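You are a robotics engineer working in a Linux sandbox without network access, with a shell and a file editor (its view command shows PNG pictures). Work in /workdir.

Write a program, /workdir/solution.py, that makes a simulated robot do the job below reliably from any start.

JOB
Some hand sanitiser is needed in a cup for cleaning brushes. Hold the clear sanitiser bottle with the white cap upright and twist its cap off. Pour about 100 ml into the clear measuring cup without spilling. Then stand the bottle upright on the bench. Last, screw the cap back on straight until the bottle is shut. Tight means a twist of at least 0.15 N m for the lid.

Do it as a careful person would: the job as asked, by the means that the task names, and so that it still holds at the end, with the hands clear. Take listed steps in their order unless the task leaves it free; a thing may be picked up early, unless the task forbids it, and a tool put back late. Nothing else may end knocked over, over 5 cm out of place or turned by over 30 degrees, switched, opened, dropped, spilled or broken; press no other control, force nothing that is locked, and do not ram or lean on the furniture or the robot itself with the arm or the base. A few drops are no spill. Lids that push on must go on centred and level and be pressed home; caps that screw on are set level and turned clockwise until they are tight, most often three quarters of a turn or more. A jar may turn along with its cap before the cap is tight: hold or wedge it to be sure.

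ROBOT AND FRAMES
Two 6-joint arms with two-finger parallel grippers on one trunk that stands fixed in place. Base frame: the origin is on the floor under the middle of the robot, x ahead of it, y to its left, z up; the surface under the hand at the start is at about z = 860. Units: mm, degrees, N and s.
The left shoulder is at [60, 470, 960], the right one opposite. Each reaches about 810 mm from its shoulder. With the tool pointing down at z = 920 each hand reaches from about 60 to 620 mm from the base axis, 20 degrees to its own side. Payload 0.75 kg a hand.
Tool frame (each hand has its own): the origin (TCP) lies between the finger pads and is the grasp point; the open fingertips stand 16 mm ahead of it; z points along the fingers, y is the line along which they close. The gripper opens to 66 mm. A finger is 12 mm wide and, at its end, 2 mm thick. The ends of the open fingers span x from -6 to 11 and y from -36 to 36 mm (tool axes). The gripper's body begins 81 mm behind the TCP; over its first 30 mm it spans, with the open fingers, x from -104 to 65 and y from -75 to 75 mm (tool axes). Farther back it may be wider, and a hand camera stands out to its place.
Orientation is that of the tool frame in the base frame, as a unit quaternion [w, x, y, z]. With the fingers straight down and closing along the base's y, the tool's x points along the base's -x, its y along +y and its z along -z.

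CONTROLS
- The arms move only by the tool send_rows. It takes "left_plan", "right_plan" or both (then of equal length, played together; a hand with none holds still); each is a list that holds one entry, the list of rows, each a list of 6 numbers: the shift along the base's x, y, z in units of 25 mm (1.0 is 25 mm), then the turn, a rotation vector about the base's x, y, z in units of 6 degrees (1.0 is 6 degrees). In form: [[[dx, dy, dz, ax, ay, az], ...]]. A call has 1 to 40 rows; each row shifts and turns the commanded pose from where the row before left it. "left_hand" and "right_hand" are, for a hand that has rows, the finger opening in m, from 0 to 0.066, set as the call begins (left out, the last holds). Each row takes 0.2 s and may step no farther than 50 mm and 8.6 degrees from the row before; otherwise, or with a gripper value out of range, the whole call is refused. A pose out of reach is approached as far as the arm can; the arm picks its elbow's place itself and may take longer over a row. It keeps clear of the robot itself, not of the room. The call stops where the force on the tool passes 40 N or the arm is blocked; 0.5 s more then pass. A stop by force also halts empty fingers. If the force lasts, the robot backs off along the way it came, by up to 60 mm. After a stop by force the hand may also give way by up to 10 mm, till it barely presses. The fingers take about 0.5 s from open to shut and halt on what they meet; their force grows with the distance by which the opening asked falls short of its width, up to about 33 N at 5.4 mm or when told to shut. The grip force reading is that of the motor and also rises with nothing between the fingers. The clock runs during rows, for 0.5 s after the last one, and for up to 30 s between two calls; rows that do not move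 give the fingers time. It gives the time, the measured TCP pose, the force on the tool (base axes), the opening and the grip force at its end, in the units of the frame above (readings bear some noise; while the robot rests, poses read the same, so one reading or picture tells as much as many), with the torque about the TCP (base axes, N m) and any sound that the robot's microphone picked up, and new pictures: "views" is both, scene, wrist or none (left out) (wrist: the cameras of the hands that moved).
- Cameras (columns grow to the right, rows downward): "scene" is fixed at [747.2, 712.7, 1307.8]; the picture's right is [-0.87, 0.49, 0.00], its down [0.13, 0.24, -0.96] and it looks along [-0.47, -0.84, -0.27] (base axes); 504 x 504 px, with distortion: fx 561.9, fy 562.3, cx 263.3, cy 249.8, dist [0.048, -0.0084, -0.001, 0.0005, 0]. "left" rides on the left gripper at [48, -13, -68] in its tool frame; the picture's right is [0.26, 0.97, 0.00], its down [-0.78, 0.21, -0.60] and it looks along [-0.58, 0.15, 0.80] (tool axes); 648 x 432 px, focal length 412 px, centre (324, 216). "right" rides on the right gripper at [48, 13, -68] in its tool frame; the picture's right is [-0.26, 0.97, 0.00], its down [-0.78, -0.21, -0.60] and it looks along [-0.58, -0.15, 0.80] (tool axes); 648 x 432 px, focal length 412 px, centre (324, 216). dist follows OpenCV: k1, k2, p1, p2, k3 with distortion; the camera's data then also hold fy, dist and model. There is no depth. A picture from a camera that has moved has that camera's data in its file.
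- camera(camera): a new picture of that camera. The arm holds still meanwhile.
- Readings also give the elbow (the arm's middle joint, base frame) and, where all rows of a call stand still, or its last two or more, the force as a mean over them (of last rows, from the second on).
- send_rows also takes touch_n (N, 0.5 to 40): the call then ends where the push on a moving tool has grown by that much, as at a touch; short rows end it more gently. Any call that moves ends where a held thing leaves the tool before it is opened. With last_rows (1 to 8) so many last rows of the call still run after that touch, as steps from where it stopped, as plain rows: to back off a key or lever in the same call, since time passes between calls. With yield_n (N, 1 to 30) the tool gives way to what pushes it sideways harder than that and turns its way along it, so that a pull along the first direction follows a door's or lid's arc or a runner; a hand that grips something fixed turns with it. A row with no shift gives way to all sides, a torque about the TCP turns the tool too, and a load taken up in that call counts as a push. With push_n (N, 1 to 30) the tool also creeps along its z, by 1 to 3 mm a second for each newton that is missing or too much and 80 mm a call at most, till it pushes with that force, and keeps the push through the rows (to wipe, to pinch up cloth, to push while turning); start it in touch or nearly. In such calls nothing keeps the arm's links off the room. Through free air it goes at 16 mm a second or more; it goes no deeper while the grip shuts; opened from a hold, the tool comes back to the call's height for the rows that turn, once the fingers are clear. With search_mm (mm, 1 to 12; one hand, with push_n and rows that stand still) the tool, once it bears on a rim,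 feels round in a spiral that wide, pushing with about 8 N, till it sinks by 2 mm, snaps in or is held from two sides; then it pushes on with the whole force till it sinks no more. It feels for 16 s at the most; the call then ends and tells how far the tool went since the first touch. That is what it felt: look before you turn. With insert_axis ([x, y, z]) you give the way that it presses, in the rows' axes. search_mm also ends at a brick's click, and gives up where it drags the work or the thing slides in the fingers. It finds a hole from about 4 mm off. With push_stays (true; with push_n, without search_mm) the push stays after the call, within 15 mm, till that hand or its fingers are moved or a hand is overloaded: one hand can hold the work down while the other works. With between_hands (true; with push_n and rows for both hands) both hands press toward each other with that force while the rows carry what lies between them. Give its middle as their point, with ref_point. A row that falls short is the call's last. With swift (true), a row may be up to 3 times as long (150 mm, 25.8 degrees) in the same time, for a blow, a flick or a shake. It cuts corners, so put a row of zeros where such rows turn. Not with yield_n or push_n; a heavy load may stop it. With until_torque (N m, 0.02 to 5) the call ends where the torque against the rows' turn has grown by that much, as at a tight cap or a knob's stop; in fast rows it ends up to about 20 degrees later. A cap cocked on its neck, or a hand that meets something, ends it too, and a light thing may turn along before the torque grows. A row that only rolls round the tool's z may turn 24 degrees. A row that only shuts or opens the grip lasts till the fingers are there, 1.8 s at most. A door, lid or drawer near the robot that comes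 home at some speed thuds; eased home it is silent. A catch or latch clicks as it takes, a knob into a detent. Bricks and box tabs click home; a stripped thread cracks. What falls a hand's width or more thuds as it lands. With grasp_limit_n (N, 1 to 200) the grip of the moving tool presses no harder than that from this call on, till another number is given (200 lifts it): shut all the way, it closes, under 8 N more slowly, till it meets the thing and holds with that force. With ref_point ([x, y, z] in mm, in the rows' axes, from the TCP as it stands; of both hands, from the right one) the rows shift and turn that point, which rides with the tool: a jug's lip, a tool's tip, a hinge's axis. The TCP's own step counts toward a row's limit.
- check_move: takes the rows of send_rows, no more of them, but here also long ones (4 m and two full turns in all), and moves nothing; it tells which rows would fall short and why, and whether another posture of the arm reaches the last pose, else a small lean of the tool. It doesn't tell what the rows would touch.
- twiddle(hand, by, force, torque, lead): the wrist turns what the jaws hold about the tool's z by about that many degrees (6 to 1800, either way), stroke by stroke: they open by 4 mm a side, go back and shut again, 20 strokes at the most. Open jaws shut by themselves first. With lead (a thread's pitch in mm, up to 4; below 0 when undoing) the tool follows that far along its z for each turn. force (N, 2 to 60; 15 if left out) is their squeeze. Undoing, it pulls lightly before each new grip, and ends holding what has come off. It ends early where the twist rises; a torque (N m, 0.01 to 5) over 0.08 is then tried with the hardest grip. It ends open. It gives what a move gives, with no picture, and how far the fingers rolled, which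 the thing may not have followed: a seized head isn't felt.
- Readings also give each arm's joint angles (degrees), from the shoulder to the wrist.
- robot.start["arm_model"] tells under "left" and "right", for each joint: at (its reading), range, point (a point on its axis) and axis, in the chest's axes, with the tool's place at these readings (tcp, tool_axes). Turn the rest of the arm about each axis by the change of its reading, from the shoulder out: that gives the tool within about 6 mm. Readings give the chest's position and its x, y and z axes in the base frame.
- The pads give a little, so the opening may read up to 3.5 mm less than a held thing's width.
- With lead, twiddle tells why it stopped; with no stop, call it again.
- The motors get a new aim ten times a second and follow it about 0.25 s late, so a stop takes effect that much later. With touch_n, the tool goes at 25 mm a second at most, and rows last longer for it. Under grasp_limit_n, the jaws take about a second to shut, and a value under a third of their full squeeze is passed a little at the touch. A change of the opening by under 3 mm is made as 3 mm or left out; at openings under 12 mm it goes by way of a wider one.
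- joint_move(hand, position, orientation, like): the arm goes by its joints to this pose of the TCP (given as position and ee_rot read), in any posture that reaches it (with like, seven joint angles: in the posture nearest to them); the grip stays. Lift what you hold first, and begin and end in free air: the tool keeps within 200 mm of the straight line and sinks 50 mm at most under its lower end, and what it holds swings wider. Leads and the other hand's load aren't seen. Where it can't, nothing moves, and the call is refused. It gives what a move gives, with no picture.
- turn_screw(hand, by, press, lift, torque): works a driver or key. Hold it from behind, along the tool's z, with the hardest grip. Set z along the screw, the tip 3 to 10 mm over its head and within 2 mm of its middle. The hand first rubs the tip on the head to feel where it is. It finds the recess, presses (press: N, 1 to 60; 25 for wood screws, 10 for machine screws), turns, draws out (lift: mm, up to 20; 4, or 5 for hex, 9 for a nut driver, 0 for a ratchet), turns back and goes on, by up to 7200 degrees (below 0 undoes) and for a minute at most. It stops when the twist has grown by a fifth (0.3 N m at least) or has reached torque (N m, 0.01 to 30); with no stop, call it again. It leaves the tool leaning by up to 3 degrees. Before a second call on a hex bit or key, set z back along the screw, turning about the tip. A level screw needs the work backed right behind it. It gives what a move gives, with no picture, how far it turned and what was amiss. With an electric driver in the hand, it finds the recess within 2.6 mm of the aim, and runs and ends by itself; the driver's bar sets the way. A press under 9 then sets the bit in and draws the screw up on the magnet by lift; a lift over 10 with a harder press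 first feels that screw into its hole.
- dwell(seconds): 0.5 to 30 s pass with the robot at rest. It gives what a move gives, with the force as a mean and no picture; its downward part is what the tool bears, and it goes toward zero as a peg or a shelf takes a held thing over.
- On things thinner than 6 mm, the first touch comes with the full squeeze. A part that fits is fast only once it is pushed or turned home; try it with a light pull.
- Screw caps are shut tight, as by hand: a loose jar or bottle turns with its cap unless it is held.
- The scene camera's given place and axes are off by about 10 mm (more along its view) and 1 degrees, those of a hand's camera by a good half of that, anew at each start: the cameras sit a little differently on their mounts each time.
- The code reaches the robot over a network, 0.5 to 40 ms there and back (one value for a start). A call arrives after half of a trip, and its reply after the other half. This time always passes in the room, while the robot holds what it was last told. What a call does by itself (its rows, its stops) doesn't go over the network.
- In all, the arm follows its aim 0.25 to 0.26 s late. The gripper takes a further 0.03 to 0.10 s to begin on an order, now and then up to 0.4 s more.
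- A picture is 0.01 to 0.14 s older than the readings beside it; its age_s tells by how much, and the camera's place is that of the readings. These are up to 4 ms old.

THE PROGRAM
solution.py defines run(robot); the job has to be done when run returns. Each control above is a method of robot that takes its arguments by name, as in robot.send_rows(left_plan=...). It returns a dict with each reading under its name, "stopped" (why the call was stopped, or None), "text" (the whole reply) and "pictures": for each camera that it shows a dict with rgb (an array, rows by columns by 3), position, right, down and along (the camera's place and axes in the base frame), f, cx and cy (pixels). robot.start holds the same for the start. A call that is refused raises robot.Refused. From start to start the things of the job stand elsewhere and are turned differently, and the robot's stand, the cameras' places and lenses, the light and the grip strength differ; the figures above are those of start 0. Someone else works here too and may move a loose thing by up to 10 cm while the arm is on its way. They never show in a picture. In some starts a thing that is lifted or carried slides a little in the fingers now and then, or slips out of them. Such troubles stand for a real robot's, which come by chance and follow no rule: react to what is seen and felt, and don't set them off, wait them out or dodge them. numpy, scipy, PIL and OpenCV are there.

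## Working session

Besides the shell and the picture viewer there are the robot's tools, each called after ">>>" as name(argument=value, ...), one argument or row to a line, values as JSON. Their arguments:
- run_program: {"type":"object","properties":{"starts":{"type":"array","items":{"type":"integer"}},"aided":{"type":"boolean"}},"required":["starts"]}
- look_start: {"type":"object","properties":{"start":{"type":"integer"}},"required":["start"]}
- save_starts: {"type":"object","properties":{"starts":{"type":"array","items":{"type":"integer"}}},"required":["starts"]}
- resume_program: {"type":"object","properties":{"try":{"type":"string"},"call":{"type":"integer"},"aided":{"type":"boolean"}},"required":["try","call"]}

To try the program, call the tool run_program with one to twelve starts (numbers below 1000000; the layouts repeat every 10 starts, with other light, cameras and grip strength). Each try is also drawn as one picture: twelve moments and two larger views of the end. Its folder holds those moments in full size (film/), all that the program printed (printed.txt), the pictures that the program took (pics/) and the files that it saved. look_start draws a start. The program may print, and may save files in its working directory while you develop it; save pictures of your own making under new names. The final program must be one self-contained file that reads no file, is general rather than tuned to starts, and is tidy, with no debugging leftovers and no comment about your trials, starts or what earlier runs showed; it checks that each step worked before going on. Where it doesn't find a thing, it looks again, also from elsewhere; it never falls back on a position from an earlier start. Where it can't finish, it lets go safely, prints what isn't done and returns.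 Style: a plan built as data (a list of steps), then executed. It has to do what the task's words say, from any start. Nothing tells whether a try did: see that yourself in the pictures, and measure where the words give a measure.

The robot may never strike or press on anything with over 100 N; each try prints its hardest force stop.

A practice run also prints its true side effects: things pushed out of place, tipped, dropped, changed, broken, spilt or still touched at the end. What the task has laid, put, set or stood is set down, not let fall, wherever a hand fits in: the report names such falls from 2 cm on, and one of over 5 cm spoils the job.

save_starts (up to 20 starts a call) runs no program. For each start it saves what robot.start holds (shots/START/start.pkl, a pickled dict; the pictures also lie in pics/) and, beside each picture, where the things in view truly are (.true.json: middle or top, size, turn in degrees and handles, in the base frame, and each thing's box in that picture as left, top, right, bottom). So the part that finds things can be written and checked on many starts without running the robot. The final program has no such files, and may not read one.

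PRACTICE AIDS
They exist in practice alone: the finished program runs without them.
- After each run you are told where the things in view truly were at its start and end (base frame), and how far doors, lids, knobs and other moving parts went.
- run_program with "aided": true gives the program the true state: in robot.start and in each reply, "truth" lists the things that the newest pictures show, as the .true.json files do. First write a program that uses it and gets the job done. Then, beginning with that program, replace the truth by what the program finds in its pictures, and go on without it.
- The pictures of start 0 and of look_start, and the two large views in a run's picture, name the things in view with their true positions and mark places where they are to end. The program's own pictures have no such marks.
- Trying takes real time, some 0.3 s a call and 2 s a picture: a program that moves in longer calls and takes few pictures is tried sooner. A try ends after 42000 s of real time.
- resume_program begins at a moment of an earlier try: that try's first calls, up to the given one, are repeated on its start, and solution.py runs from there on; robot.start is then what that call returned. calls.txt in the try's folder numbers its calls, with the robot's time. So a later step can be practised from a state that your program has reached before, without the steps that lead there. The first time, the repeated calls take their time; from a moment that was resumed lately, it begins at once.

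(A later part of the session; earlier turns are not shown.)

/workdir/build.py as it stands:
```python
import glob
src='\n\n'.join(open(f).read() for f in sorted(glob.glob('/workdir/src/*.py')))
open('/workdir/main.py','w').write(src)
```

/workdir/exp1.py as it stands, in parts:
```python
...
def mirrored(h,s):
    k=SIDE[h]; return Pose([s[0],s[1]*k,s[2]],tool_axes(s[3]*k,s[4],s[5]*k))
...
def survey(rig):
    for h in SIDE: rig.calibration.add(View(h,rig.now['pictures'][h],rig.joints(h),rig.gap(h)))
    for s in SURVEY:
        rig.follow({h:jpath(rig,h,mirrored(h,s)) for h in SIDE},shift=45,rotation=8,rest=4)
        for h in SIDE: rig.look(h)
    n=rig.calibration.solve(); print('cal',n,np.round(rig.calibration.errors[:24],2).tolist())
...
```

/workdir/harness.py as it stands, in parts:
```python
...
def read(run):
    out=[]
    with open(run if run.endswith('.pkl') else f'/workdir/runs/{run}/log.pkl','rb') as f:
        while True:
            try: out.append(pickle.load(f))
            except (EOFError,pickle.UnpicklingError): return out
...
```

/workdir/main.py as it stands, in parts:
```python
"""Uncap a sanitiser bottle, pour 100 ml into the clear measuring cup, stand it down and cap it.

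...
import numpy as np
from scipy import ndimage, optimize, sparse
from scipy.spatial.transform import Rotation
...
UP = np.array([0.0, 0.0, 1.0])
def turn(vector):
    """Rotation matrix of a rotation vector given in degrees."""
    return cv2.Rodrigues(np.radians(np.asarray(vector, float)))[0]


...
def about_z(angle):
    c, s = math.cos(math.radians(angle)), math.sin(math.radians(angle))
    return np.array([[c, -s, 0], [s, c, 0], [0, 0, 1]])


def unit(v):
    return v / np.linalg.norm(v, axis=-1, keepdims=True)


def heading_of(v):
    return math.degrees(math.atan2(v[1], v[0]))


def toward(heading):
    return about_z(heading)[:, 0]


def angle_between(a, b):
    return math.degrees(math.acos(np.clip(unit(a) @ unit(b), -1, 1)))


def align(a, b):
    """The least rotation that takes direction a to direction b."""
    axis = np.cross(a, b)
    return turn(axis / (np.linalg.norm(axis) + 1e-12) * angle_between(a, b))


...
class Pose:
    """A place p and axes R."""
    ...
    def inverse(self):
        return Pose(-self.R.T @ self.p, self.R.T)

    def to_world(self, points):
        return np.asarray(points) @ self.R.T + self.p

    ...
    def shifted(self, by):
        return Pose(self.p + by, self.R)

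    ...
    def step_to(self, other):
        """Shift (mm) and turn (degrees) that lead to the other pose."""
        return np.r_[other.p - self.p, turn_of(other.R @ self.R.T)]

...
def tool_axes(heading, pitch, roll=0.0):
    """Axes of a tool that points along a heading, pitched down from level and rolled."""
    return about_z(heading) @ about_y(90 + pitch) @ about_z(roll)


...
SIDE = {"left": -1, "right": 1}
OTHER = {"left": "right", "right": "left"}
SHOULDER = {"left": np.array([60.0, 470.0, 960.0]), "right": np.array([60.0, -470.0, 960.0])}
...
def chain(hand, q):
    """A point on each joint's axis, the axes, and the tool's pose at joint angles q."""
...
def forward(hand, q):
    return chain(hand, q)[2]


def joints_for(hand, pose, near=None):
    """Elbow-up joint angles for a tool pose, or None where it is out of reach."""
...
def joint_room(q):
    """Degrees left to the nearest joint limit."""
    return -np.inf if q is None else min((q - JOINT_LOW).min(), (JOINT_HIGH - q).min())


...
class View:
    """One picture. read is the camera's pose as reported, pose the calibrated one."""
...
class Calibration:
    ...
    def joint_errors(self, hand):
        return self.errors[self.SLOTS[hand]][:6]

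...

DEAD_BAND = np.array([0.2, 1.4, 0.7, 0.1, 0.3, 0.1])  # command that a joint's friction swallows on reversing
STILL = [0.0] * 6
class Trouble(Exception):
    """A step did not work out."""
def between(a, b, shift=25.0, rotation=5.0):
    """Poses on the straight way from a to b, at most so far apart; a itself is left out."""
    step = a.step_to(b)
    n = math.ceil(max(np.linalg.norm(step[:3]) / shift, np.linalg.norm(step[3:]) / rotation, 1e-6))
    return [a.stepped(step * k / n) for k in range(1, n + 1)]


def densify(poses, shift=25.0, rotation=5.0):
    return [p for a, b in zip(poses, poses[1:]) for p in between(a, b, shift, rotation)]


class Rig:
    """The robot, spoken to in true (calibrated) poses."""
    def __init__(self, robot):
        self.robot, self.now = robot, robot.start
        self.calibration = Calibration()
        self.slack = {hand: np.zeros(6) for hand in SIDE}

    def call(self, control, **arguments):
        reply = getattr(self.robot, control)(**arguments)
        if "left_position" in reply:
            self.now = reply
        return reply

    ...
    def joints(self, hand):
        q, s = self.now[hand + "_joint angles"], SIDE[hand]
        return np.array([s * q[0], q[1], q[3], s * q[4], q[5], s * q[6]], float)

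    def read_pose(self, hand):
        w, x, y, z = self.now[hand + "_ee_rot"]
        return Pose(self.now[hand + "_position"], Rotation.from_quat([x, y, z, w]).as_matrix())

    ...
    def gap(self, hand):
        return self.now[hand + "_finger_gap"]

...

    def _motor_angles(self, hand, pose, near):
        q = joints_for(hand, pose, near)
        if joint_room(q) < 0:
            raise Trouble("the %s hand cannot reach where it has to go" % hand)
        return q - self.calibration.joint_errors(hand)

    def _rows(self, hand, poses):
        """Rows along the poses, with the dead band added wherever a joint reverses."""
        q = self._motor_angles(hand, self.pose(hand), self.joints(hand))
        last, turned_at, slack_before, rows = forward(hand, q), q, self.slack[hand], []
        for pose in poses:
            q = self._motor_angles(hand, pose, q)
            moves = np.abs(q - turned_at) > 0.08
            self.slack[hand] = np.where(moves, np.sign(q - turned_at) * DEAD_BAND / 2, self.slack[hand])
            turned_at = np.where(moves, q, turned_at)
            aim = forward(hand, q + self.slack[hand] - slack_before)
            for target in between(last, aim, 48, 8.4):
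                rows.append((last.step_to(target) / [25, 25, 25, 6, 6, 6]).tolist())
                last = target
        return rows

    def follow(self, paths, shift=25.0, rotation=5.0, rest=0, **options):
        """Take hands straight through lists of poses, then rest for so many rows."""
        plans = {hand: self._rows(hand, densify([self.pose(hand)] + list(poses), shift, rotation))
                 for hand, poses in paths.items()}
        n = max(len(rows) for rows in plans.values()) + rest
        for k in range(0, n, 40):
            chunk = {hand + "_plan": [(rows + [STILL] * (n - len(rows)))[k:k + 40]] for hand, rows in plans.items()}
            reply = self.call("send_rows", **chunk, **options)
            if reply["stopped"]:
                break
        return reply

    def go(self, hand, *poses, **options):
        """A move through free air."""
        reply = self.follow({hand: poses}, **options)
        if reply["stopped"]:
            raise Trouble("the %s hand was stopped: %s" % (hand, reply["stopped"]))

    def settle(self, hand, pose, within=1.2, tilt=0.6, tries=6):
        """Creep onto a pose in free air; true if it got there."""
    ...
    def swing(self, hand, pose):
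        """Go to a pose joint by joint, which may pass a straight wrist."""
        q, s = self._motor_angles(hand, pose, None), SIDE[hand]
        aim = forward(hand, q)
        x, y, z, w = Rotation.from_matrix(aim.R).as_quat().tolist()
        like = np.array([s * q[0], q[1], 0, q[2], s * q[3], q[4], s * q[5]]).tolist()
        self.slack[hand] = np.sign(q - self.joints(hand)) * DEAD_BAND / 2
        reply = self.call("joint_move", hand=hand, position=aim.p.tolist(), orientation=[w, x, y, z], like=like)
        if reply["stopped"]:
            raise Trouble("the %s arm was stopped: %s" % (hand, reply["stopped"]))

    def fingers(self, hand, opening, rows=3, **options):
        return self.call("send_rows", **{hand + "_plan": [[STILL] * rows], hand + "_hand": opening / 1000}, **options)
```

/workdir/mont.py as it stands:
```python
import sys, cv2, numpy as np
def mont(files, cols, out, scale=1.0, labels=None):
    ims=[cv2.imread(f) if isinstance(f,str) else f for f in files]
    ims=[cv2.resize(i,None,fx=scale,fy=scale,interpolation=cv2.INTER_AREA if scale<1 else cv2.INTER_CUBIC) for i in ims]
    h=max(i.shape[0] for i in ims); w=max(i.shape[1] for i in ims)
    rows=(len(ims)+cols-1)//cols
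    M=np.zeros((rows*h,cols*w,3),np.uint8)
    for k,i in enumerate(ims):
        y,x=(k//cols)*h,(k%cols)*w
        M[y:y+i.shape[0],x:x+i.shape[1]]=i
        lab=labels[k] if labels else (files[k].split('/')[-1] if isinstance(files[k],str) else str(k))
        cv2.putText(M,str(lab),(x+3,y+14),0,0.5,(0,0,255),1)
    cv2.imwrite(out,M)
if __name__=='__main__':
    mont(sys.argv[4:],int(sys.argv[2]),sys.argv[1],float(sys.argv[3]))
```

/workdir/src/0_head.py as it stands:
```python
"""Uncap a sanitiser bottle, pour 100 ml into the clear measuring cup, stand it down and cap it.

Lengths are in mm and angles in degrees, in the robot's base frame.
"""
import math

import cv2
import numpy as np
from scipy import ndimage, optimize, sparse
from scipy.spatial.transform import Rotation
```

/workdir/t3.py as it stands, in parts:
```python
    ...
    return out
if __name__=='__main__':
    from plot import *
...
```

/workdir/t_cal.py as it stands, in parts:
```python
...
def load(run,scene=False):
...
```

```bash
cd /workdir && python - <<'E'
s=open('src/d_motion.py').read()
s=s.replace("DEAD_BAND = np.array([0.2, 1.4, 0.7, 0.1, 0.3, 0.1])  # command that a joint's friction swallows on reversing",
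"DEAD_BAND = np.array([0.3, 1.7, 0.9, 0.1, 0.3, 0.1])  # command that a joint's friction swallows on reversing\nSAG = np.array([0.0, -1.0, -0.5, 0.0, 0.0, 0.0])  # how far the command leads a joint, friction aside")
s=s.replace("""        self.slack = {hand: np.zeros(6) for hand in SIDE}
""","""        self.slack = {hand: np.zeros(6) for hand in SIDE}
        self.aim = {hand: self.read_pose(hand) for hand in SIDE}
""")
a=s.index("    # moves"); b=s.index("    def go(")
s=s[:a]+'''    # moves

    def _motor_angles(self, hand, pose, near):
        q = joints_for(hand, pose, near)
        if joint_room(q) < 0:
            raise Trouble("the %s hand cannot reach where it has to go" % hand)
        return q - self.calibration.joint_errors(hand)

    def _rows(self, hand, poses):
        """Rows along the poses, with the dead band added wherever a joint reverses."""
        q = turned_at = joints_for(hand, self.read_pose(hand), self.joints(hand))
        commanded = joints_for(hand, self.aim[hand], q)
        lead, rows = commanded - q - self.slack[hand], []
        for pose in poses:
            q = self._motor_angles(hand, pose, q)
            moves = np.abs(q - turned_at) > 0.08
            self.slack[hand] = np.where(moves, np.sign(q - turned_at) * DEAD_BAND / 2, self.slack[hand])
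            turned_at = np.where(moves, q, turned_at)
            for target in between(self.aim[hand], forward(hand, q + lead + self.slack[hand]), 48, 8.4):
                rows.append((self.aim[hand].step_to(target) / [25, 25, 25, 6, 6, 6]).tolist())
                self.aim[hand] = target
        return rows

    def _guess_aim(self, hand):
        """After rows that did not run to their end, the command lies just ahead of the arm."""
        self.aim[hand] = forward(hand, self.joints(hand) + SAG + self.slack[hand])

    def follow(self, paths, shift=25.0, rotation=5.0, rest=0, **options):
        """Take hands straight through lists of poses, then rest for so many rows."""
        plans = {hand: self._rows(hand, densify([self.pose(hand)] + list(poses), shift, rotation))
                 for hand, poses in paths.items()}
        n = max(len(rows) for rows in plans.values()) + rest
        for k in range(0, n, 40):
            chunk = {hand + "_plan": [(rows + [STILL] * (n - len(rows)))[k:k + 40]] for hand, rows in plans.items()}
            reply = self.call("send_rows", **chunk, **options)
            if reply["stopped"] or "short by" in reply["text"]:
                for hand in plans:
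                    self._guess_aim(hand)
                break
        return reply

'''+s[b:]
s=s.replace("""        aim = forward(hand, q)
        x, y, z, w""","""        slack = np.sign(q - self.joints(hand)) * DEAD_BAND / 2
        aim = forward(hand, q)
        x, y, z, w""")
s=s.replace("""        self.slack[hand] = np.sign(q - self.joints(hand)) * DEAD_BAND / 2
        reply = self.call("joint_move", hand=hand, position=aim.p.tolist(), orientation=[w, x, y, z], like=like)
""","""        reply = self.call("joint_move", hand=hand, position=aim.p.tolist(), orientation=[w, x, y, z], like=like)
        self.aim[hand], self.slack[hand] = aim, slack
""")
open('src/d_motion.py','w').write(s)
E
cat > src/e_plan.py <<'E'
# ---------------------------------------------------------------- choosing hands, headings and places

GRIP_HEIGHT = 100.0  # of the holding hand's TCP over the bottle's foot
CAP_GRIP = 3.0  # of the other hand's TCP over the cap's top
STAND_OFF = 90.0
LOW_CARRY, HIGH_CARRY = 35.0, 135.0
WOUND_UP = 160.0  # roll of the tool at either end of a stroke on the cap

# Tilt of the bottle, and how far its lip then is before the cup's middle and over the cup's rim.
POUR_PATH = np.array([[0, 85, 118], [30, 35, 98], [50, 15, 68], [70, 12, 44], [85, 12, 32], [105, 10, 27]], float)

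# Balls (x, y, z, radius in the tool's frame) that cover a hand, and the bottle in it.
HAND_BALLS = np.array(
    [[0, s * y, z, r] for s in (-1, 1) for y, z, r in ((35, 8, 9), (40, -18, 14), (50, -48, 20), (53, -78, 22))]
    + [[46, 0, -78, 30]]
    + [[x, y, z, 33] for x in (-72, -20, 33) for y in (-45, 0, 45) for z in (-112, -155)], float)
BOTTLE_BALLS = np.array([[x, 0, 0, BOTTLE_RADIUS] for x in (80, 45, 10, -25)], float)


def arm_balls(hand, q, laden=False):
    points, _, tool = chain(hand, q)
    local = np.r_[HAND_BALLS, BOTTLE_BALLS] if laden else HAND_BALLS
    links = np.r_[np.linspace(points[1], points[2], 4), np.linspace(points[2], points[3], 5)[1:]]
    return np.r_[np.c_[tool.to_world(local[:, :3]), local[:, 3]], np.c_[links, np.full(len(links), 48.0)]]


def way_of(hand, poses):
    """Joint angles along a way of tool poses, or None where the arm cannot follow it smoothly."""
    way = []
    for pose in poses:
        q = joints_for(hand, pose, way[-1] if way else None)
        if joint_room(q) < 6 or q[2] < 28 or abs(q[4]) < 14 or way and np.abs(q - way[-1]).max() > 50:
            return None
        way.append(q)
    return way


def balls_along(hand, poses, laden=False):
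    way = way_of(hand, poses)
    return None if way is None else np.concatenate([arm_balls(hand, q, laden) for q in way])


def room_to_things(balls, things):
    """Least distance from balls to upright cylinders (x, y, radius, top) and to the bench."""
    if balls is None:
        return -np.inf
    things = np.reshape(things, (-1, 4))
    beside = np.linalg.norm(balls[:, None, :2] - things[:, :2], axis=2) - things[:, 2]
    above = balls[:, None, 2] - things[:, 3]
    distance = np.hypot(np.maximum(beside, 0), np.maximum(above, 0)) - balls[:, 3:]
    return distance.min(initial=1e3)


def room_between(a, b):
    if a is None or b is None:
        return -np.inf
    return (spatial.distance.cdist(a[:, :3], b[:, :3]) - a[:, 3:] - b[:, 3]).min()


def cramped(room, enough=40.0):
    """Cost of having only so much room."""
    return np.inf if room < 6 else max(0.0, enough - room) ** 2 / 20


def bottle_at(foot):
    return [foot[0], foot[1], BOTTLE_RADIUS, BENCH + SHUT_HEIGHT]


def cup_at(foot):
    return [foot[0], foot[1], CUP_RADIUS, BENCH + CUP_HEIGHT]


def radial(hand, point):
    return heading_of(point - SHOULDER[hand])


def holding(foot, heading):
    """The level tool round a standing bottle."""
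    return Pose(foot + UP * GRIP_HEIGHT, tool_axes(heading, 0))


def over_cap(hand, top, roll=0.0):
    """The tool straight down on a cap whose top is there."""
    return Pose(top + UP * CAP_GRIP, tool_axes(radial(hand, top), 90, roll))


def approach(grip):
    """From above and behind to a standing bottle."""
    behind = grip.shifted(-grip.R[:, 2] * STAND_OFF)
    return [behind.shifted(UP * 160), behind, grip]


def carry(hand, start, end, things):
    """The cheaper of the low and the high way between two poses with the bottle, and its cost."""
    options = []
    for height, extra in ((LOW_CARRY, 0), (HIGH_CARRY, 60)):
        z = BENCH + GRIP_HEIGHT + height
        way = [start] + [pose.shifted(UP * max(0, z - pose.p[2])) for pose in (start, end)] + [end]
        balls = balls_along(hand, [start] + densify(way, 40, 12), laden=True)
        options.append((cramped(room_to_things(balls, things)) + extra, way[1:]))
    return min(options, key=lambda option: option[0])


def pouring(cup, heading, side, tilt, in_hand=None):
    """The tool's pose that tips the bottle to one side of its heading, with the lip over the cup."""
    in_hand = in_hand or holding(np.zeros(3), 0).inverse()
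    forwards = toward(heading + 90 * side)
    before, over = (np.interp(tilt, POUR_PATH[:, 0], POUR_PATH[:, k]) for k in (1, 2))
    tipped = turn(np.cross(UP, forwards) * tilt)
    level = tool_axes(heading, 0)
    R = tipped @ align(level @ in_hand.R[:, 2], UP) @ level
    mouth = cup - forwards * before + UP * (CUP_HEIGHT + over) - tipped @ forwards * MOUTH_RADIUS
    return Pose(mouth - R @ in_hand.to_world(UP * BOTTLE_HEIGHT), R)


def pour_way(cup, heading, side):
    return [pouring(cup, heading, side, tilt) for tilt in range(0, 106, 15)]


def strain(hand, pose):
    """Cost of a stretched arm or an awkward wrist."""
    q = joints_for(hand, pose)
    return 0.002 * q[3] ** 2 + 0.02 * max(0, 55 - q[2]) ** 2 + 0.05 * max(0, 30 - abs(q[4])) ** 2


def best(options, count=1):
    """The cheapest of (cost, ...) tuples, those that cannot be done left out."""
    return sorted((option for option in options if np.isfinite(option[0])), key=lambda option: option[0])[:count]


def grip_options(hand, foot, things):
    for heading in radial(hand, foot) + np.arange(-48, 49, 8):
        way = approach(holding(foot, heading))
        cost = cramped(room_to_things(balls_along(hand, way[:1] + densify(way, 45)), things))
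        if np.isfinite(cost):
            yield cost + strain(hand, way[-1]), heading


def pour_options(hand, cup, things):
    for heading in radial(hand, cup) + np.arange(-48, 49, 8):
        for side in (-1, 1):
            way = pour_way(cup, heading, side)
            cost = cramped(room_to_things(balls_along(hand, way, laden=True), things))
            if np.isfinite(cost):
                yield cost + strain(hand, way[0]) + strain(hand, way[-2]), heading, side


def spot_options(hand, things, spots):
    """Places where this hand can hold the bottle while the other one reaches the cap from above."""
    for spot in spots:
        top = over_cap(OTHER[hand], spot + UP * SHUT_HEIGHT)
        above = balls_along(OTHER[hand], [top.shifted(UP * 60), top])
        cost = cramped(room_to_things(above, things)) + cramped(room_to_things(np.array([[*spot, 40]]), things))
        if np.isfinite(cost):
            for own, heading in best(grip_options(hand, spot, things)):
                yield cost + own + strain(OTHER[hand], top), spot, heading


def choose_hands(bottle, cup, others, spots):
    """Which hand takes the bottle and along what heading, and where and how it holds it for the other."""
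    things, plans = [cup_at(cup), *others], []
    for hand in SIDE:
        grips, pours = best(grip_options(hand, bottle, things), 3), best(pour_options(hand, cup, others), 6)
        for spot_cost, spot, heading in best(spot_options(hand, things, spots), 8) if grips and pours else []:
            held = holding(spot, heading)
            fetch = best((cost + carry(hand, holding(bottle, h), held, things)[0], h) for cost, h in grips)
            pour = best((cost + carry(hand, held, pouring(cup, h, s, 0), things)[0],) for cost, h, s in pours)
            if fetch and pour:
                plans.append((spot_cost + fetch[0][0] + pour[0][0], hand, fetch[0][1], spot, heading))
    if not best(plans):
        raise Trouble("neither hand has a clear way to the bottle and the cup")
    return best(plans)[0][1:]


def choose_pour(hand, start, cup, others):
    """Heading and side to pour from."""
    things = [cup_at(cup), *others]
    options = best((cost + carry(hand, start, pouring(cup, heading, side, 0), things)[0], heading, side)
                   for cost, heading, side in best(pour_options(hand, cup, others), 10))
    if not options:
        raise Trouble("there is no clear way to pour into the cup")
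    return options[0][1:]
E
python - <<'E'
s=open('/workdir/src/0_head.py').read()
s=s.replace("optimize, sparse","optimize, sparse, spatial")
s+='''
BENCH = 860.0
BOTTLE_RADIUS, BOTTLE_HEIGHT, MOUTH_RADIUS = 28.0, 178.0, 12.0
CAP_RADIUS, CAP_HEIGHT, SHUT_HEIGHT = 14.0, 16.0, 181.0
CUP_RADIUS, CUP_HEIGHT = 40.0, 95.0
'''
open('/workdir/src/0_head.py','w').write(s)
E
python build.py && cat > t5.py <<'E'
from main import *
import time,json,glob
np.set_printoptions(precision=0,suppress=True)
LAY={0:((448,-17),(377,217)),1:((553,-86),(563,51)),2:((489,-224),(459,133)),3:((350,-19),(310,263)),4:((369,-111),(524,-2)),5:((362,-104),(391,157)),6:((446,4),(593,183)),7:((552,-94),(443,-57)),8:((417,29),(481,225)),9:((388,-99),(430,154))}
def others(s):
    o={}
    for f in glob.glob(f'shots/{s}/pics/*.true.json')+glob.glob(f'shots/{s+10}/pics/*.true.json'):
        for t in json.load(open(f))['things']:
            if 'centre' in t and t['name'] not in('sanitiser bottle',) and np.hypot(*np.subtract(t['centre'][:2],LAY[s][1]))>5 and np.hypot(*np.subtract(t['centre'][:2],LAY[s][0]))>5:
                o[tuple(t['centre'][:2])]=[*t['centre'][:2],max(t['size'][:2])/2,t['foot_top_z'][1]]
    return list(o.values())
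SPOTS=[np.array([x,y,860.]) for x in range(320,441,30) for y in range(-240,241,30)]
if __name__=='__main__':
  for s,(b,c) in LAY.items():
    t=time.process_time(); B,K=np.r_[b,860.],np.r_[c,860.]; O=others(s)
    h,g,W,hw=choose_hands(B,K,O,SPOTS); p=choose_pour(h,holding(W,hw),K,O)
    print(s,h,'grip %.0f'%(g-radial(h,B)),W[:2],'%.0f'%(hw-radial(h,W)),'pour %.0f'%(p[0]-radial(h,K)),p[1],'carry',[round(carry(h,a,b,[cup_at(K)]+O)[0]) for a,b in((holding(B,g),holding(W,hw)),(holding(W,hw),pouring(K,*p,0)))],joints_for(h,pouring(K,*p,85)),len(O),'%.1fs'%(time.process_time()-t))
E
python t5.py
```

```text
0 left grip 24 [ 320. -120.] 0 pour -8 1 carry [0, 7] [-56.   1. 151. -11. -63. -80.] 0 1.0sTraceback (most recent call last):
  File "/workdir/t5.py", line 15, in <module>
    t=time.process_time(); B,K=np.r_[b,860.],np.r_[c,860.]; O=others(s)
                                                              ~~~~~~^^^
  File "/workdir/t5.py", line 10, in others
    o[tuple(t['centre'][:2])]=[*t['centre'][:2],max(t['size'][:2])/2,t['foot_top_z'][1]]
                                                    ~^^^^^^^^
KeyError: 'size'
```

```bash
cd /workdir && sed -i "s/if 'centre' in t and t\['name'\]/if 'size' in t and 'centre' in t and t['name']/" t5.py && python t5.py && python - <<'E'
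from t5 import *
for s in range(10): print(s,[[int(x) for x in o] for o in others(s)])
E
```

```text
0 left grip 24 [ 320. -120.] 0 pour -8 1 carry [0, 7] [-56.   1. 151. -11. -63. -80.] 0 1.0s
1 right grip 0 [320.  90.] 0 pour 8 -1 carry [0, 7] [ 53.  44.  74.  -2. -28.  87.] 0 1.2s
2 right grip 0 [320. 180.] 0 pour 8 -1 carry [0, 7] [ 63.  44.  74.  -2. -28.  87.] 1 0.6s
3 right grip 0 [380. 120.] 0 pour -16 1 carry [0, 7] [  68.   53.   57.   34.  -23. -117.] 2 1.1s
4 left grip 0 [ 320. -180.] 0 pour -8 1 carry [0, 7] [-53.  34.  93.   0. -38. -85.] 2 1.2s
5 left grip 8 [ 320. -180.] 0 pour -8 1 carry [0, 7] [-58.   8. 142.  -7. -59. -81.] 1 0.8s
6 left grip 0 [ 320. -180.] 0 pour -8 1 carry [0, 7] [-37.  26. 108.  -1. -45. -84.] 1 0.8s
7 right grip 48 [320. 180.] 0 pour 8 -1 carry [64, 7] [ 57.  21. 118.   3. -49.  83.] 0 0.7s
8 left grip 0 [ 320. -180.] 0 pour -8 1 carry [0, 7] [-43.  11. 135.  -6. -57. -82.] 1 0.7s
9 left grip 0 [ 350. -150.] 0 pour -8 1 carry [0, 7] [-53.  11. 135.  -6. -57. -82.] 1 1.0s
0 []
1 []
2 [[590, 426, 40, 955]]
3 [[518, 420, 40, 955], [646, -469, 46, 1008]]
4 [[540, 398, 40, 955], [600, 278, 40, 955]]
5 [[434, 370, 40, 955]]
6 [[596, -419, 46, 1008]]
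7 []
8 [[646, -469, 46, 1008]]
9 [[490, 370, 40, 955]]
```

```bash
cd /workdir && python - <<'E'
s=open('src/e_plan.py').read()
s=s.replace("""        options.append((cramped(room_to_things(balls, things)) + extra, way[1:]))""","""        options.append((cramped(room_to_things(balls, things)) + extra + np.linalg.norm(end.p - start.p) / 40, way[1:]))""")
s+='''

def viewpoint(camera, target, heading, pitch, distance, roll=0.0, row=0.0):
    """The tool's pose that puts the target so far from the camera, row (a tangent) under the picture's middle."""
    R = tool_axes(heading, pitch, roll)
    return Pose(target - R @ camera.to_world(unit(np.array([0, row, 1.0])) * distance), R)


def watch_options(hand, camera, cup, busy, things, row=0.0):
    """Poses from which this hand's camera sees the cup past the other arm, whose balls are busy."""
    target = cup + UP * 60
    for heading in radial(hand, cup) + np.arange(-60, 61, 15):
        for pitch, distance in ((50, 260), (60, 260), (50, 340), (60, 340)):
            pose = viewpoint(camera, target, heading, pitch - 60 * abs(row), distance, 0, row)
            balls = balls_along(hand, [pose])
            sight = np.c_[np.linspace(pose.to_world(camera.p), cup + UP * 20, 10), np.full(10, 15.0)]
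            cost = cramped(room_to_things(balls, things)) + cramped(room_between(balls, busy), 60)
            cost += cramped(room_between(sight, busy), 30)
            if np.isfinite(cost):
                yield cost + strain(hand, pose) + distance / 10, pose
'''
open('src/e_plan.py','w').write(s)
E
python build.py
cat > exp2.py <<'E'
from main import *
from exp1 import survey,mirrored,jpath
from t5 import SPOTS,LAY
import t5,os
def run(robot):
    rig=Rig(robot); T=robot.truth; S=int(os.getcwd().split('start')[-1])
    CAM={h:rig.read_pose(h).inverse()*View(h,rig.now['pictures'][h],rig.joints(h),66).read for h in SIDE}
    def say(tag):
        print(robot.n,tag,'t',rig.now['t'],*[(k[:3],*[int(x) for x in v['centre']],int(v['yaw']),v['tilt']) for k,v in T.items() if k[0]!='m'],*[(h[0],np.round(rig.pose(h).p,1).tolist(),rig.gap(h),rig.now[h+'_wrist_force'][2],rig.now[h+'_wrist_torque'][2]) for h in (H,C)])
    def snap(tag,*cams):
        for c in cams: rig.call('camera',camera=c)
        say(tag)
    def st(h,P,**k):
        n=robot.n; ok=rig.settle(h,P,**k); print('  settle',h,ok,robot.n-n,rig.pose(h).step_to(P))
    foot=lambda k:np.r_[T[k]['centre'][:2],860.]
    survey(rig)
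    cwd=os.getcwd(); os.chdir('/workdir'); O=t5.others(S%10); os.chdir(cwd)
    B,K=foot('sanitiser bottle'),foot('mixing cup')
    H,g,W,hw=choose_hands(B,K,O,SPOTS); C=OTHER[H]; print(H,g,W,hw,B,K)
    park=mirrored(C,(280,-330,1190,35,90,0))
    rig.swing(C,park)
    A=approach(holding(B,g)); rig.swing(H,A[0]); rig.go(H,A[1],rest=2); snap('pre',H,'scene')
    if np.linalg.norm(foot('sanitiser bottle')-B)>3:
        print('MOVED'); B=foot('sanitiser bottle'); A=approach(holding(B,g)); rig.go(H,rig.pose(H).shifted(UP*120),*A[:2])
    st(H,A[1],within=2); rig.go(H,A[2],shift=12); st(H,A[2],within=2,tries=2); snap('at',H)
    rig.fingers(H,0,5); snap('gripped',H,'scene')
    def things(): return [cup_at(foot('mixing cup'))]+O
    def stand():
        G=holding(W,hw); way=carry(H,rig.pose(H),G,things())[1]
        rig.go(H,way[0],shift=12); snap('lifted',H,'scene')
        rig.go(H,way[1],shift=20); rig.go(H,G.shifted(UP*28),shift=12,rest=2); snap('over W',H,'scene')
        r=rig.follow({H:[G.shifted(UP*-15)]},shift=4,touch_n=4); print(r['stopped'],rig.pose(H).step_to(G)); snap('down','scene')
        rig.fingers(H,66,3); snap('released',H,'scene')
        G=holding(foot('sanitiser bottle'),hw); st(H,G,within=2.5,tries=3); rig.fingers(H,0,5); snap('regripped',H,'scene')
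    stand()
    top=foot('lid')+UP*181; K0=over_cap(C,top,WOUND_UP)
    rig.swing(C,K0.shifted(UP*70)); rig.go(C,K0.shifted(UP*30),shift=10); st(C,K0.shifted(UP*28),tries=3); snap('above cap',C,H)
    rig.go(C,K0,shift=6); st(C,K0,tries=3); rig.fingers(C,0,5); snap('cap gripped',C,H,'scene')
    def roll(by,rise,**k):
        P=rig.pose(C); n=math.ceil(abs(by)/8)
        return rig.follow({C:[Pose(P.p+UP*rise*i/n,P.R@about_z(by*i/n)) for i in range(1,n+1)]},rotation=8.2,**k)
    for stroke in range(3):
        for k in range(5):
            roll(-64,0.7); snap('rolled %.0f'%rig.joints(C)[5],'scene')
        P=rig.pose(C); z=T['sanitiser bottle']['centre'][2]
        r=rig.follow({C:[P.shifted(UP*14)]},shift=3,touch_n=5); print(r['stopped']); snap('pulled',C,H,'scene')
        if T['lid']['centre'][2]-T['sanitiser bottle']['centre'][2]>94: break
        rig.go(C,P,shift=4); rig.fingers(C,45,2); rig.go(C,*[Pose(K0.p+UP*3,K0.R@about_z(a)) for a in range(-320,1,8)],rotation=8.2); rig.fingers(C,0,4)
    K1=P; print('cap in hand',K1.step_to(K0))
    rig.go(C,K1.shifted(UP*40),shift=8); snap('cap up',C,H,'scene')
    K=foot('mixing cup'); hp,side=choose_pour(H,rig.pose(H),K,O); print('pour',hp,side)
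    busy=balls_along(H,pour_way(K,hp,side),True); keep=S%2==1
    if not keep:
        both=np.r_[busy,balls_along(H,densify([rig.pose(H)]+carry(H,rig.pose(H),pouring(K,hp,side,0),things())[1]),True)]
        opts=[]
        for s in SPOTS+[x+[0,300*-SIDE[C],0] for x in SPOTS]:
            D=over_cap(C,s+UP*16,-WOUND_UP); b=balls_along(C,[D.shifted(UP*200),D.shifted(UP*100),D])
            opts.append((cramped(room_to_things(b,things()))+cramped(room_between(b,balls_along(H,[rig.pose(H)],True)),80)+cramped(room_to_things(both,[[s[0],s[1],14,876]]))+np.linalg.norm(s-W)/20,D))
        D=best(opts)[0][1]; print('cap spot',D.p)
        rig.go(C,D.shifted(UP*210),D.shifted(UP*25),rest=1); snap('cap over bench',C,'scene')
        r=rig.follow({C:[D.shifted(UP*-12)]},shift=4,touch_n=3); print(r['stopped'],rig.pose(C).step_to(D)); snap('cap down',C,'scene')
        rig.fingers(C,66,3); snap('cap let go',C); rig.go(C,D.shifted(UP*60),rest=2); snap('cap left',C,'scene'); rig.go(C,D.shifted(UP*250))
    else: rig.go(C,Pose(park.p,tool_axes(radial(C,park.p),90,-WOUND_UP)))
    V=best(watch_options(C,CAM[C],K,busy,things()+[bottle_at(W)],-0.36 if keep else 0))[0][1]; print('watch',V.p,V.R[:,2]*100)
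    rig.swing(C,V.shifted(UP*80)); rig.go(C,V,rest=3); snap('watch',C)
    if np.linalg.norm(foot('mixing cup')-K)>3: print('CUP MOVED'); K=foot('mixing cup')
    way=carry(H,rig.pose(H),pouring(K,hp,side,0),things())[1]
    rig.go(H,way[0],shift=12); rig.go(H,*way[1:],shift=20,rest=1); snap('by cup',H,C,'scene')
    def pose(t): return pouring(K,hp,side,t)
    def tell():
        P=rig.pose(H)*holding(np.zeros(3),0).inverse(); print('  tilt %.1f'%angle_between(P.R[:,2],UP),P.to_world([0,0,178])-K)
    rig.go(H,*[pose(t) for t in range(5,31,5)]); rig.go(H,*[pose(t) for t in range(35,56,5)]); st(H,pose(55),within=4,tries=2); tell(); snap('55',H,C,'scene')
    for th in range(58,89,3):
        rig.go(H,pose(th),rotation=1.0,rest=5); tell(); snap('pour',H,C,'scene')
        if th in(76,82): rig.call('dwell',seconds=2); snap('wait',C)
    rig.go(H,*[pose(t) for t in range(85,29,-5)]); rig.go(H,*[pose(t) for t in range(25,-1,-5)],rest=3); snap('back',H,C,'scene')
    rig.go(C,V.shifted(UP*80)); rig.swing(C,Pose(park.p,tool_axes(radial(C,park.p),90,-WOUND_UP)))
    stand()
    if not keep:
        D=over_cap(C,foot('lid')+UP*16,-WOUND_UP)
        rig.go(C,D.shifted(UP*210),D.shifted(UP*40),rest=1); st(C,D.shifted(UP*30),tries=3); snap('over cap',C)
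        rig.go(C,D,shift=6); st(C,D,tries=2); rig.fingers(C,0,5); snap('cap taken',C,'scene'); rig.go(C,D.shifted(UP*230))
    top=foot('sanitiser bottle')+UP*181; K0=over_cap(C,top,-WOUND_UP)
    rig.go(C,K0.shifted(UP*65)); rig.go(C,K0.shifted(UP*30),shift=10); st(C,K0.shifted(UP*22),tries=4); snap('cap over',C,H,'scene')
    r=rig.follow({C:[K0.shifted(UP*-8)]},shift=3,touch_n=3); print(r['stopped'],rig.pose(C).step_to(K0)); snap('cap on',C,H,'scene')
    for stroke in range(3):
        for k in range(5):
            r=roll(64,-0.7,until_torque=0.25); print(r['stopped']); snap('rolled %.0f'%rig.joints(C)[5],'scene')
            if r['stopped']: break
        if r['stopped']: break
        rig.fingers(C,45,2); rig.go(C,*[Pose(K0.p,K0.R@about_z(a)) for a in range(320,-1,-8)],rotation=8.2); rig.fingers(C,0,4)
    snap('tight',C,H)
    rig.fingers(C,66); rig.go(C,rig.pose(C).shifted(UP*70)); snap('end',C,H,'scene')
    rig.fingers(H,66); rig.go(H,rig.pose(H).shifted(-rig.pose(H).R[:,2]*80)); snap('end',H,'scene')
E
cat > solution.py <<'E'
import sys
sys.path.insert(0,'/workdir')
import harness,exp2
def run(robot): harness.run(robot,exp2.run)
E
python - <<'E'
import sys; sys.path.insert(0,'/workdir')
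from t5 import *
import pickle
st=pickle.load(open('/workdir/shots/0/start.pkl','rb')); rig=Rig(type('R',(),{'start':st}))
CAM={h:rig.read_pose(h).inverse()*View(h,st['pictures'][h],rig.joints(h),66).read for h in SIDE}
for s,(b,c) in LAY.items():
    B,K=np.r_[b,860.],np.r_[c,860.]; O=others(s)
    h,g,W,hw=choose_hands(B,K,O,SPOTS); p=choose_pour(h,holding(W,hw),K,O); C=OTHER[h]
    busy=balls_along(h,pour_way(K,*p),True)
    print(s,h,W[:2],np.round(p),end=' ')
    for row in(0,-0.36):
        V=best(watch_options(C,CAM[C],K,busy,[cup_at(K),bottle_at(W)]+O,row))
        print([(round(c),v.p,round(heading_of(v.R[:,2])),way_of(C,[v.shifted(UP*80),v]) is not None) for c,v in V],end=' ')
    print()
E
```

```text
0 left [320. -90.] [-47.   1.] [(40, array([410.,  49., 963.]), 110, False)] [(35, array([430.,  54., 985.]), 110, True)] 
1 right [350. 120.] [54. -1.] [(29, array([565., 222., 962.]), -100, True)] [(34, array([585., 221., 984.]), -100, True)] 
2 right [320.  60.] [65. -1.] [(28, array([460., 294., 991.]), -100, True)] [(31, array([ 480.,  289., 1013.]), -100, True)] 
3 right [380. 120.] [55.  1.] [(26, array([170., 343., 991.]), -40, True)] [(28, array([ 184.,  358., 1013.]), -40, True)] 
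4 left [ 350. -120.] [-53.   1.] [(29, array([ 542., -172.,  963.]), 105, True)] [(32, array([ 518., -159., 1014.]), 90, True)] 
5 left [320. -90.] [-43.   1.] [(41, array([426., -89., 983.]), 107, True)] [(32, array([ 431.,    5., 1014.]), 107, True)] 
6 left [320. -90.] [-36.   1.] [] [] 
7 right [320.  90.] [55. -1.] [(28, array([441., 104., 991.]), -99, True)] [(32, array([ 461.,  100., 1013.]), -99, True)] 
8 left [320. -90.] [-38.   1.] [(52, array([501., -23., 983.]), 104, False)] [(53, array([ 528.,  -20., 1002.]), 104, False)] 
9 left [320. -90.] [-48.   1.] [(29, array([446., -16., 963.]), 104, True)] [(32, array([ 463.,   -0., 1014.]), 104, False)] 
```

```bash
cd /workdir && python - <<'E'
s=open('src/e_plan.py').read()
a=s.index("def choose_pour"); b=s.index("def viewpoint")
s=s[:a]+s[b:]
s=s.replace("((50, 260), (60, 260), (50, 340), (60, 340))","((60, 280), (50, 360), (60, 360), (50, 450))")
s=s.replace("balls = balls_along(hand, [pose])","balls = balls_along(hand, [pose.shifted(UP * 80), pose])")
s+='''

def choose_pour(hand, camera, start, cup, others, row=0.0):
    """Heading and side to pour from, and the pose from which the other hand, with that camera, watches."""
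    things, options = [cup_at(cup), *others], []
    for cost, heading, side in best(pour_options(hand, cup, others), 12):
        cost += carry(hand, start, pouring(cup, heading, side, 0), things)[0]
        busy = balls_along(hand, [start] + pour_way(cup, heading, side)[::2], laden=True)
        for watch_cost, watch in best(watch_options(OTHER[hand], camera, cup, busy, things, row)):
            options.append((cost + watch_cost, heading, side, watch))
    if not best(options):
        raise Trouble("there is no clear way to pour into the cup and watch it")
    return best(options)[0][1:]
'''
s=s.replace("balls_along(hand, [start] + pour_way(cup, heading, side)[::2], laden=True)","np.r_[balls_along(hand, [start], True), balls_along(hand, pour_way(cup, heading, side)[::2], True)]")
open('src/e_plan.py','w').write(s)
s=open('exp2.py').read()
s=s.replace("hp,side=choose_pour(H,rig.pose(H),K,O); print('pour',hp,side)","keep=S%2==1; hp,side,V=choose_pour(H,CAM[C],rig.pose(H),K,O,-0.36 if keep else 0); print('pour',hp,side)")
s=s.replace("    V=best(watch_options(C,CAM[C],K,busy,things()+[bottle_at(W)],-0.36 if keep else 0))[0][1]; print","    print")
open('exp2.py','w').write(s)
E
python build.py; sed -i 's/; p=choose_pour(h,holding(W,hw),K,O)/; p=(0,1)/' t5.py; python - <<'E'
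import sys; sys.path.insert(0,'/workdir')
from t5 import *
import pickle
st=pickle.load(open('/workdir/shots/0/start.pkl','rb')); rig=Rig(type('R',(),{'start':st}))
CAM={h:rig.read_pose(h).inverse()*View(h,st['pictures'][h],rig.joints(h),66).read for h in SIDE}
for s,(b,c) in LAY.items():
    B,K=np.r_[b,860.],np.r_[c,860.]; O=others(s)
    h,g,W,hw=choose_hands(B,K,O,SPOTS);  C=OTHER[h]
    print(s,h,W[:2],end=' ')
    for row in(0,-0.36):
        t=time.process_time(); hp,side,v=choose_pour(h,CAM[C],holding(W,hw),K,O,row)
        print(round(hp),side,v.p,round(heading_of(v.R[:,2])),'%.1f'%(time.process_time()-t),end=' | ')
    print()
E
```

```text
0 left [320. -90.] -47 1 [ 446. -131. 1009.] 110 0.2 | -47 1 [ 457.  -40. 1006.] 110 0.2 | 
1 right [350. 120.] 62 -1 [517. 225. 999.] -85 0.2 | 54 -1 [ 539.  226. 1020.] -85 0.2 | 
2 right [320.  60.] 65 -1 [460. 313. 999.] -100 0.3 | 65 -1 [ 482.  308. 1020.] -100 0.2 | 
3 right [380. 120.] 55 1 [154. 352. 999.] -40 0.2 | 55 1 [ 331.  438. 1020.] -100 0.1 | 
4 left [ 350. -120.] -53 1 [ 495. -179. 1000.] 90 0.2 | -53 1 [ 517. -178. 1021.] 90 0.2 | 
5 left [320. -90.] -43 1 [ 441. -194. 1009.] 107 0.2 | -43 1 [ 435.  -13. 1021.] 107 0.2 | 
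6 left [320. -90.] -60 1 [509. -71. 987.] 81 0.2 | -60 1 [ 539.  -61. 1051.] 81 0.2 | 
7 right [320.  90.] 55 -1 [441. 123. 999.] -99 0.2 | 55 -1 [ 462.  118. 1020.] -99 0.2 | 
8 left [320. -90.] -38 1 [ 510. -129. 1009.] 104 0.2 | -54 1 [ 462.  -24. 1051.] 89 0.2 | 
9 left [320. -90.] -48 1 [ 451.  -97. 1032.] 104 0.2 | -48 1 [ 466.  -18. 1021.] 104 0.2 | 
```

>>> run_program(
  starts=[0,1,2,3,6,7],
  aided=true,
)

```text
start 0: the program ran to its end; ended at 212 s after 234 calls; force stops 0; side effects: none; picture: runs/007_start0/film.png
truly, at the start (base frame, mm): sanitiser bottle middle [448.0, -17.0, 949.0], turned -29.0 degrees; mixing cup middle [377.0, 217.0, 908.0], turned 45.0 degrees; pouring bench top [650.0, 100.0, 860.0], turned -90.0 degrees; lid middle [448.0, -17.0, 1033.0], turned -29.0 degrees
truly, at the end (base frame, mm): sanitiser bottle middle [322.0, -84.0, 949.0], turned -74.0 degrees; mixing cup middle [377.0, 217.0, 908.0], turned 45.0 degrees; pouring bench top [650.0, 100.0, 860.0], turned -90.0 degrees; lid middle [322.0, -84.0, 1034.0], turned 30.0 degrees
truly, parts that move: turntable dial turns from 0 (shut) to 120 (open) degrees: 0 at the start, 0 to 0 on the way, 0 at the end; pouring turntable plate turns from 0 (shut) to 360 (open) degrees: -0 at the start, -0 to -0 on the way, -0 at the end

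start 1: the program ran to its end; ended at 232 s after 237 calls; force stops 0; side effects: none; picture: runs/007_start1/film.png
truly, at the start (base frame, mm): sanitiser bottle middle [553.0, -86.0, 949.0], turned 78.0 degrees; mixing cup middle [563.0, 51.0, 908.0], turned 9.0 degrees; pouring bench top [700.0, 150.0, 860.0], turned -90.0 degrees; lid middle [553.0, -86.0, 1033.0], turned 78.0 degrees
truly, at the end (base frame, mm): sanitiser bottle middle [337.0, 115.0, 949.0], turned 101.0 degrees; mixing cup middle [563.0, 51.0, 908.0], turned 9.0 degrees; pouring bench top [700.0, 150.0, 860.0], turned -90.0 degrees; lid middle [321.0, 154.0, 874.0], turned 56.0 degrees
truly, parts that move: turntable dial turns from 0 (shut) to 120 (open) degrees: 0 at the start, 0 to 0 on the way, 0 at the end; pouring turntable plate turns from 0 (shut) to 360 (open) degrees: -0 at the start, -0 to -0 on the way, -0 at the end; pouring bench b one drawer slides from 0 (shut) to 400 (open) mm: 0 at the start, 0 to 0 on the way, 0 at the end; pouring bench c one drawer slides from 0 (shut) to 400 (open) mm: 0 at the start, 0 to 0 on the way, 0 at the end; pouring bench b two drawer slides from 0 (shut) to 400 (open) mm: 0 at the start, 0 to 0 on the way, 0 at the end; pink paint pump slides from 0 (shut) to 22 (open) mm: -0 at the start, -0 to -0 on the way, -0 at the end

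start 2: the program ran to its end; ended at 52 s after 47 calls; force stops 0; side effects: sanitiser is still touched; picture: runs/007_start2/film.png
truly, at the start (base frame, mm): sanitiser bottle middle [489.0, -224.0, 949.0], turned -110.0 degrees; mixing cup middle [459.0, 133.0, 908.0], turned -71.0 degrees; pouring bench top [700.0, 200.0, 860.0], turned -90.0 degrees; lid middle [489.0, -224.0, 1033.0], turned -110.0 degrees
truly, at the end (base frame, mm): sanitiser bottle middle [330.0, 50.0, 949.0], turned -78.0 degrees; mixing cup middle [459.0, 133.0, 908.0], turned -71.0 degrees; pouring bench top [700.0, 200.0, 860.0], turned -90.0 degrees; lid middle [332.0, 48.0, 1034.0], turned -78.0 degrees; pouring bench b one drawer middle [468.0, 200.0, 705.0], slid to 0.0 (shut 0.0, open 400.0); mixing cup middle [650.0, 306.0, 908.0], turned 90.0 degrees; mixing cup middle [590.0, 426.0, 908.0], turned 90.0 degrees
truly, parts that move: turntable dial turns from 0 (shut) to 120 (open) degrees: 0 at the start, 0 to 0 on the way, 0 at the end; pouring bench c one drawer slides from 0 (shut) to 400 (open) mm: 0 at the start, 0 to 0 on the way, 0 at the end; pouring bench c two drawer slides from 0 (shut) to 400 (open) mm: 0 at the start, 0 to 0 on the way, 0 at the end; pouring turntable plate turns from 0 (shut) to 360 (open) degrees: -0 at the start, -0 to -0 on the way, -0 at the end; pouring bench b one drawer slides from 0 (shut) to 400 (open) mm: 0 at the start, 0 to 0 on the way, 0 at the end
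EXC  in _motor_angles
    raise Trouble("the %s hand cannot reach where it has to go" % hand)
main.Trouble: the left hand cannot reach where it has to go

start 3: the program ran to its end; ended at 214 s after 221 calls; force stops 0; side effects: none; picture: runs/007_start3/film.png
truly, at the start (base frame, mm): sanitiser bottle middle [350.0, -19.0, 949.0], turned -78.0 degrees; mixing cup middle [310.0, 263.0, 908.0], turned 20.0 degrees; pouring bench top [700.0, 150.0, 860.0], turned -90.0 degrees; lid middle [350.0, -19.0, 1033.0], turned -78.0 degrees; mixing cup middle [518.0, 420.0, 908.0], turned 90.0 degrees
truly, at the end (base frame, mm): sanitiser bottle middle [378.0, 105.0, 949.0], turned -79.0 degrees; mixing cup middle [310.0, 263.0, 908.0], turned 20.0 degrees; lid middle [342.0, 301.0, 868.0], turned -157.0 degrees; mixing cup middle [518.0, 420.0, 908.0], turned 90.0 degrees
truly, parts that move: pouring bench b one drawer slides from 0 (shut) to 400 (open) mm: 0 at the start, 0 to 0 on the way, 0 at the end; pouring bench b two drawer slides from 0 (shut) to 400 (open) mm: 0 at the start, 0 to 0 on the way, 0 at the end

start 6: the program ran to its end; ended at 239 s after 244 calls; force stops 0; side effects: none; picture: runs/007_start6/film.png
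truly, at the start (base frame, mm): sanitiser bottle middle [446.0, 4.0, 949.0], turned -161.0 degrees; mixing cup middle [593.0, 183.0, 908.0], turned 158.0 degrees; pouring bench top [650.0, 200.0, 860.0], turned -90.0 degrees; lid middle [446.0, 4.0, 1033.0], turned -161.0 degrees
truly, at the end (base frame, mm): sanitiser bottle middle [325.0, -93.0, 949.0], turned -170.0 degrees; mixing cup middle [593.0, 183.0, 908.0], turned 158.0 degrees; pouring bench top [650.0, 200.0, 860.0], turned -90.0 degrees; lid middle [325.0, -93.0, 1033.0], turned -24.0 degrees; turntable dial middle [710.0, -165.0, 921.0], turned to 0.0 degrees (shut 0.0, open 120.0)
truly, parts that move: pouring turntable plate turns from 0 (shut) to 360 (open) degrees: -0 at the start, -0 to -0 on the way, -0 at the end; turntable dial turns from 0 (shut) to 120 (open) degrees: 0 at the start, 0 to 0 on the way, 0 at the end; pink paint pump slides from 0 (shut) to 22 (open) mm: -0 at the start, -0 to -0 on the way, -0 at the end

start 7: the program ran to its end; ended at 213 s after 220 calls; force stops 0; side effects: none; picture: runs/007_start7/film.png
truly, at the start (base frame, mm): sanitiser bottle middle [552.0, -94.0, 949.0], turned -135.0 degrees; mixing cup middle [443.0, -57.0, 908.0], turned 36.0 degrees; pouring bench top [700.0, 150.0, 860.0], turned -90.0 degrees; lid middle [552.0, -94.0, 1033.0], turned -135.0 degrees
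truly, at the end (base frame, mm): sanitiser bottle middle [316.0, 89.0, 949.0], turned -150.0 degrees; mixing cup middle [443.0, -57.0, 908.0], turned 36.0 degrees; lid middle [337.0, 42.0, 868.0], turned -25.0 degrees; mixing cup middle [650.0, 262.0, 908.0], turned 90.0 degrees
truly, parts that move: turntable dial turns from 0 (shut) to 120 (open) degrees: 0 at the start, 0 to 0 on the way, 0 at the end; pouring turntable plate turns from 0 (shut) to 360 (open) degrees: -0 at the start, -0 to -0 on the way, -0 at the end; pouring bench c one drawer slides from 0 (shut) to 400 (open) mm: 0 at the start, 0 to 0 on the way, 0 at the end; pouring bench b one drawer slides from 0 (shut) to 400 (open) mm: 0 at the start, 0 to 0 on the way, 0 at the end
```

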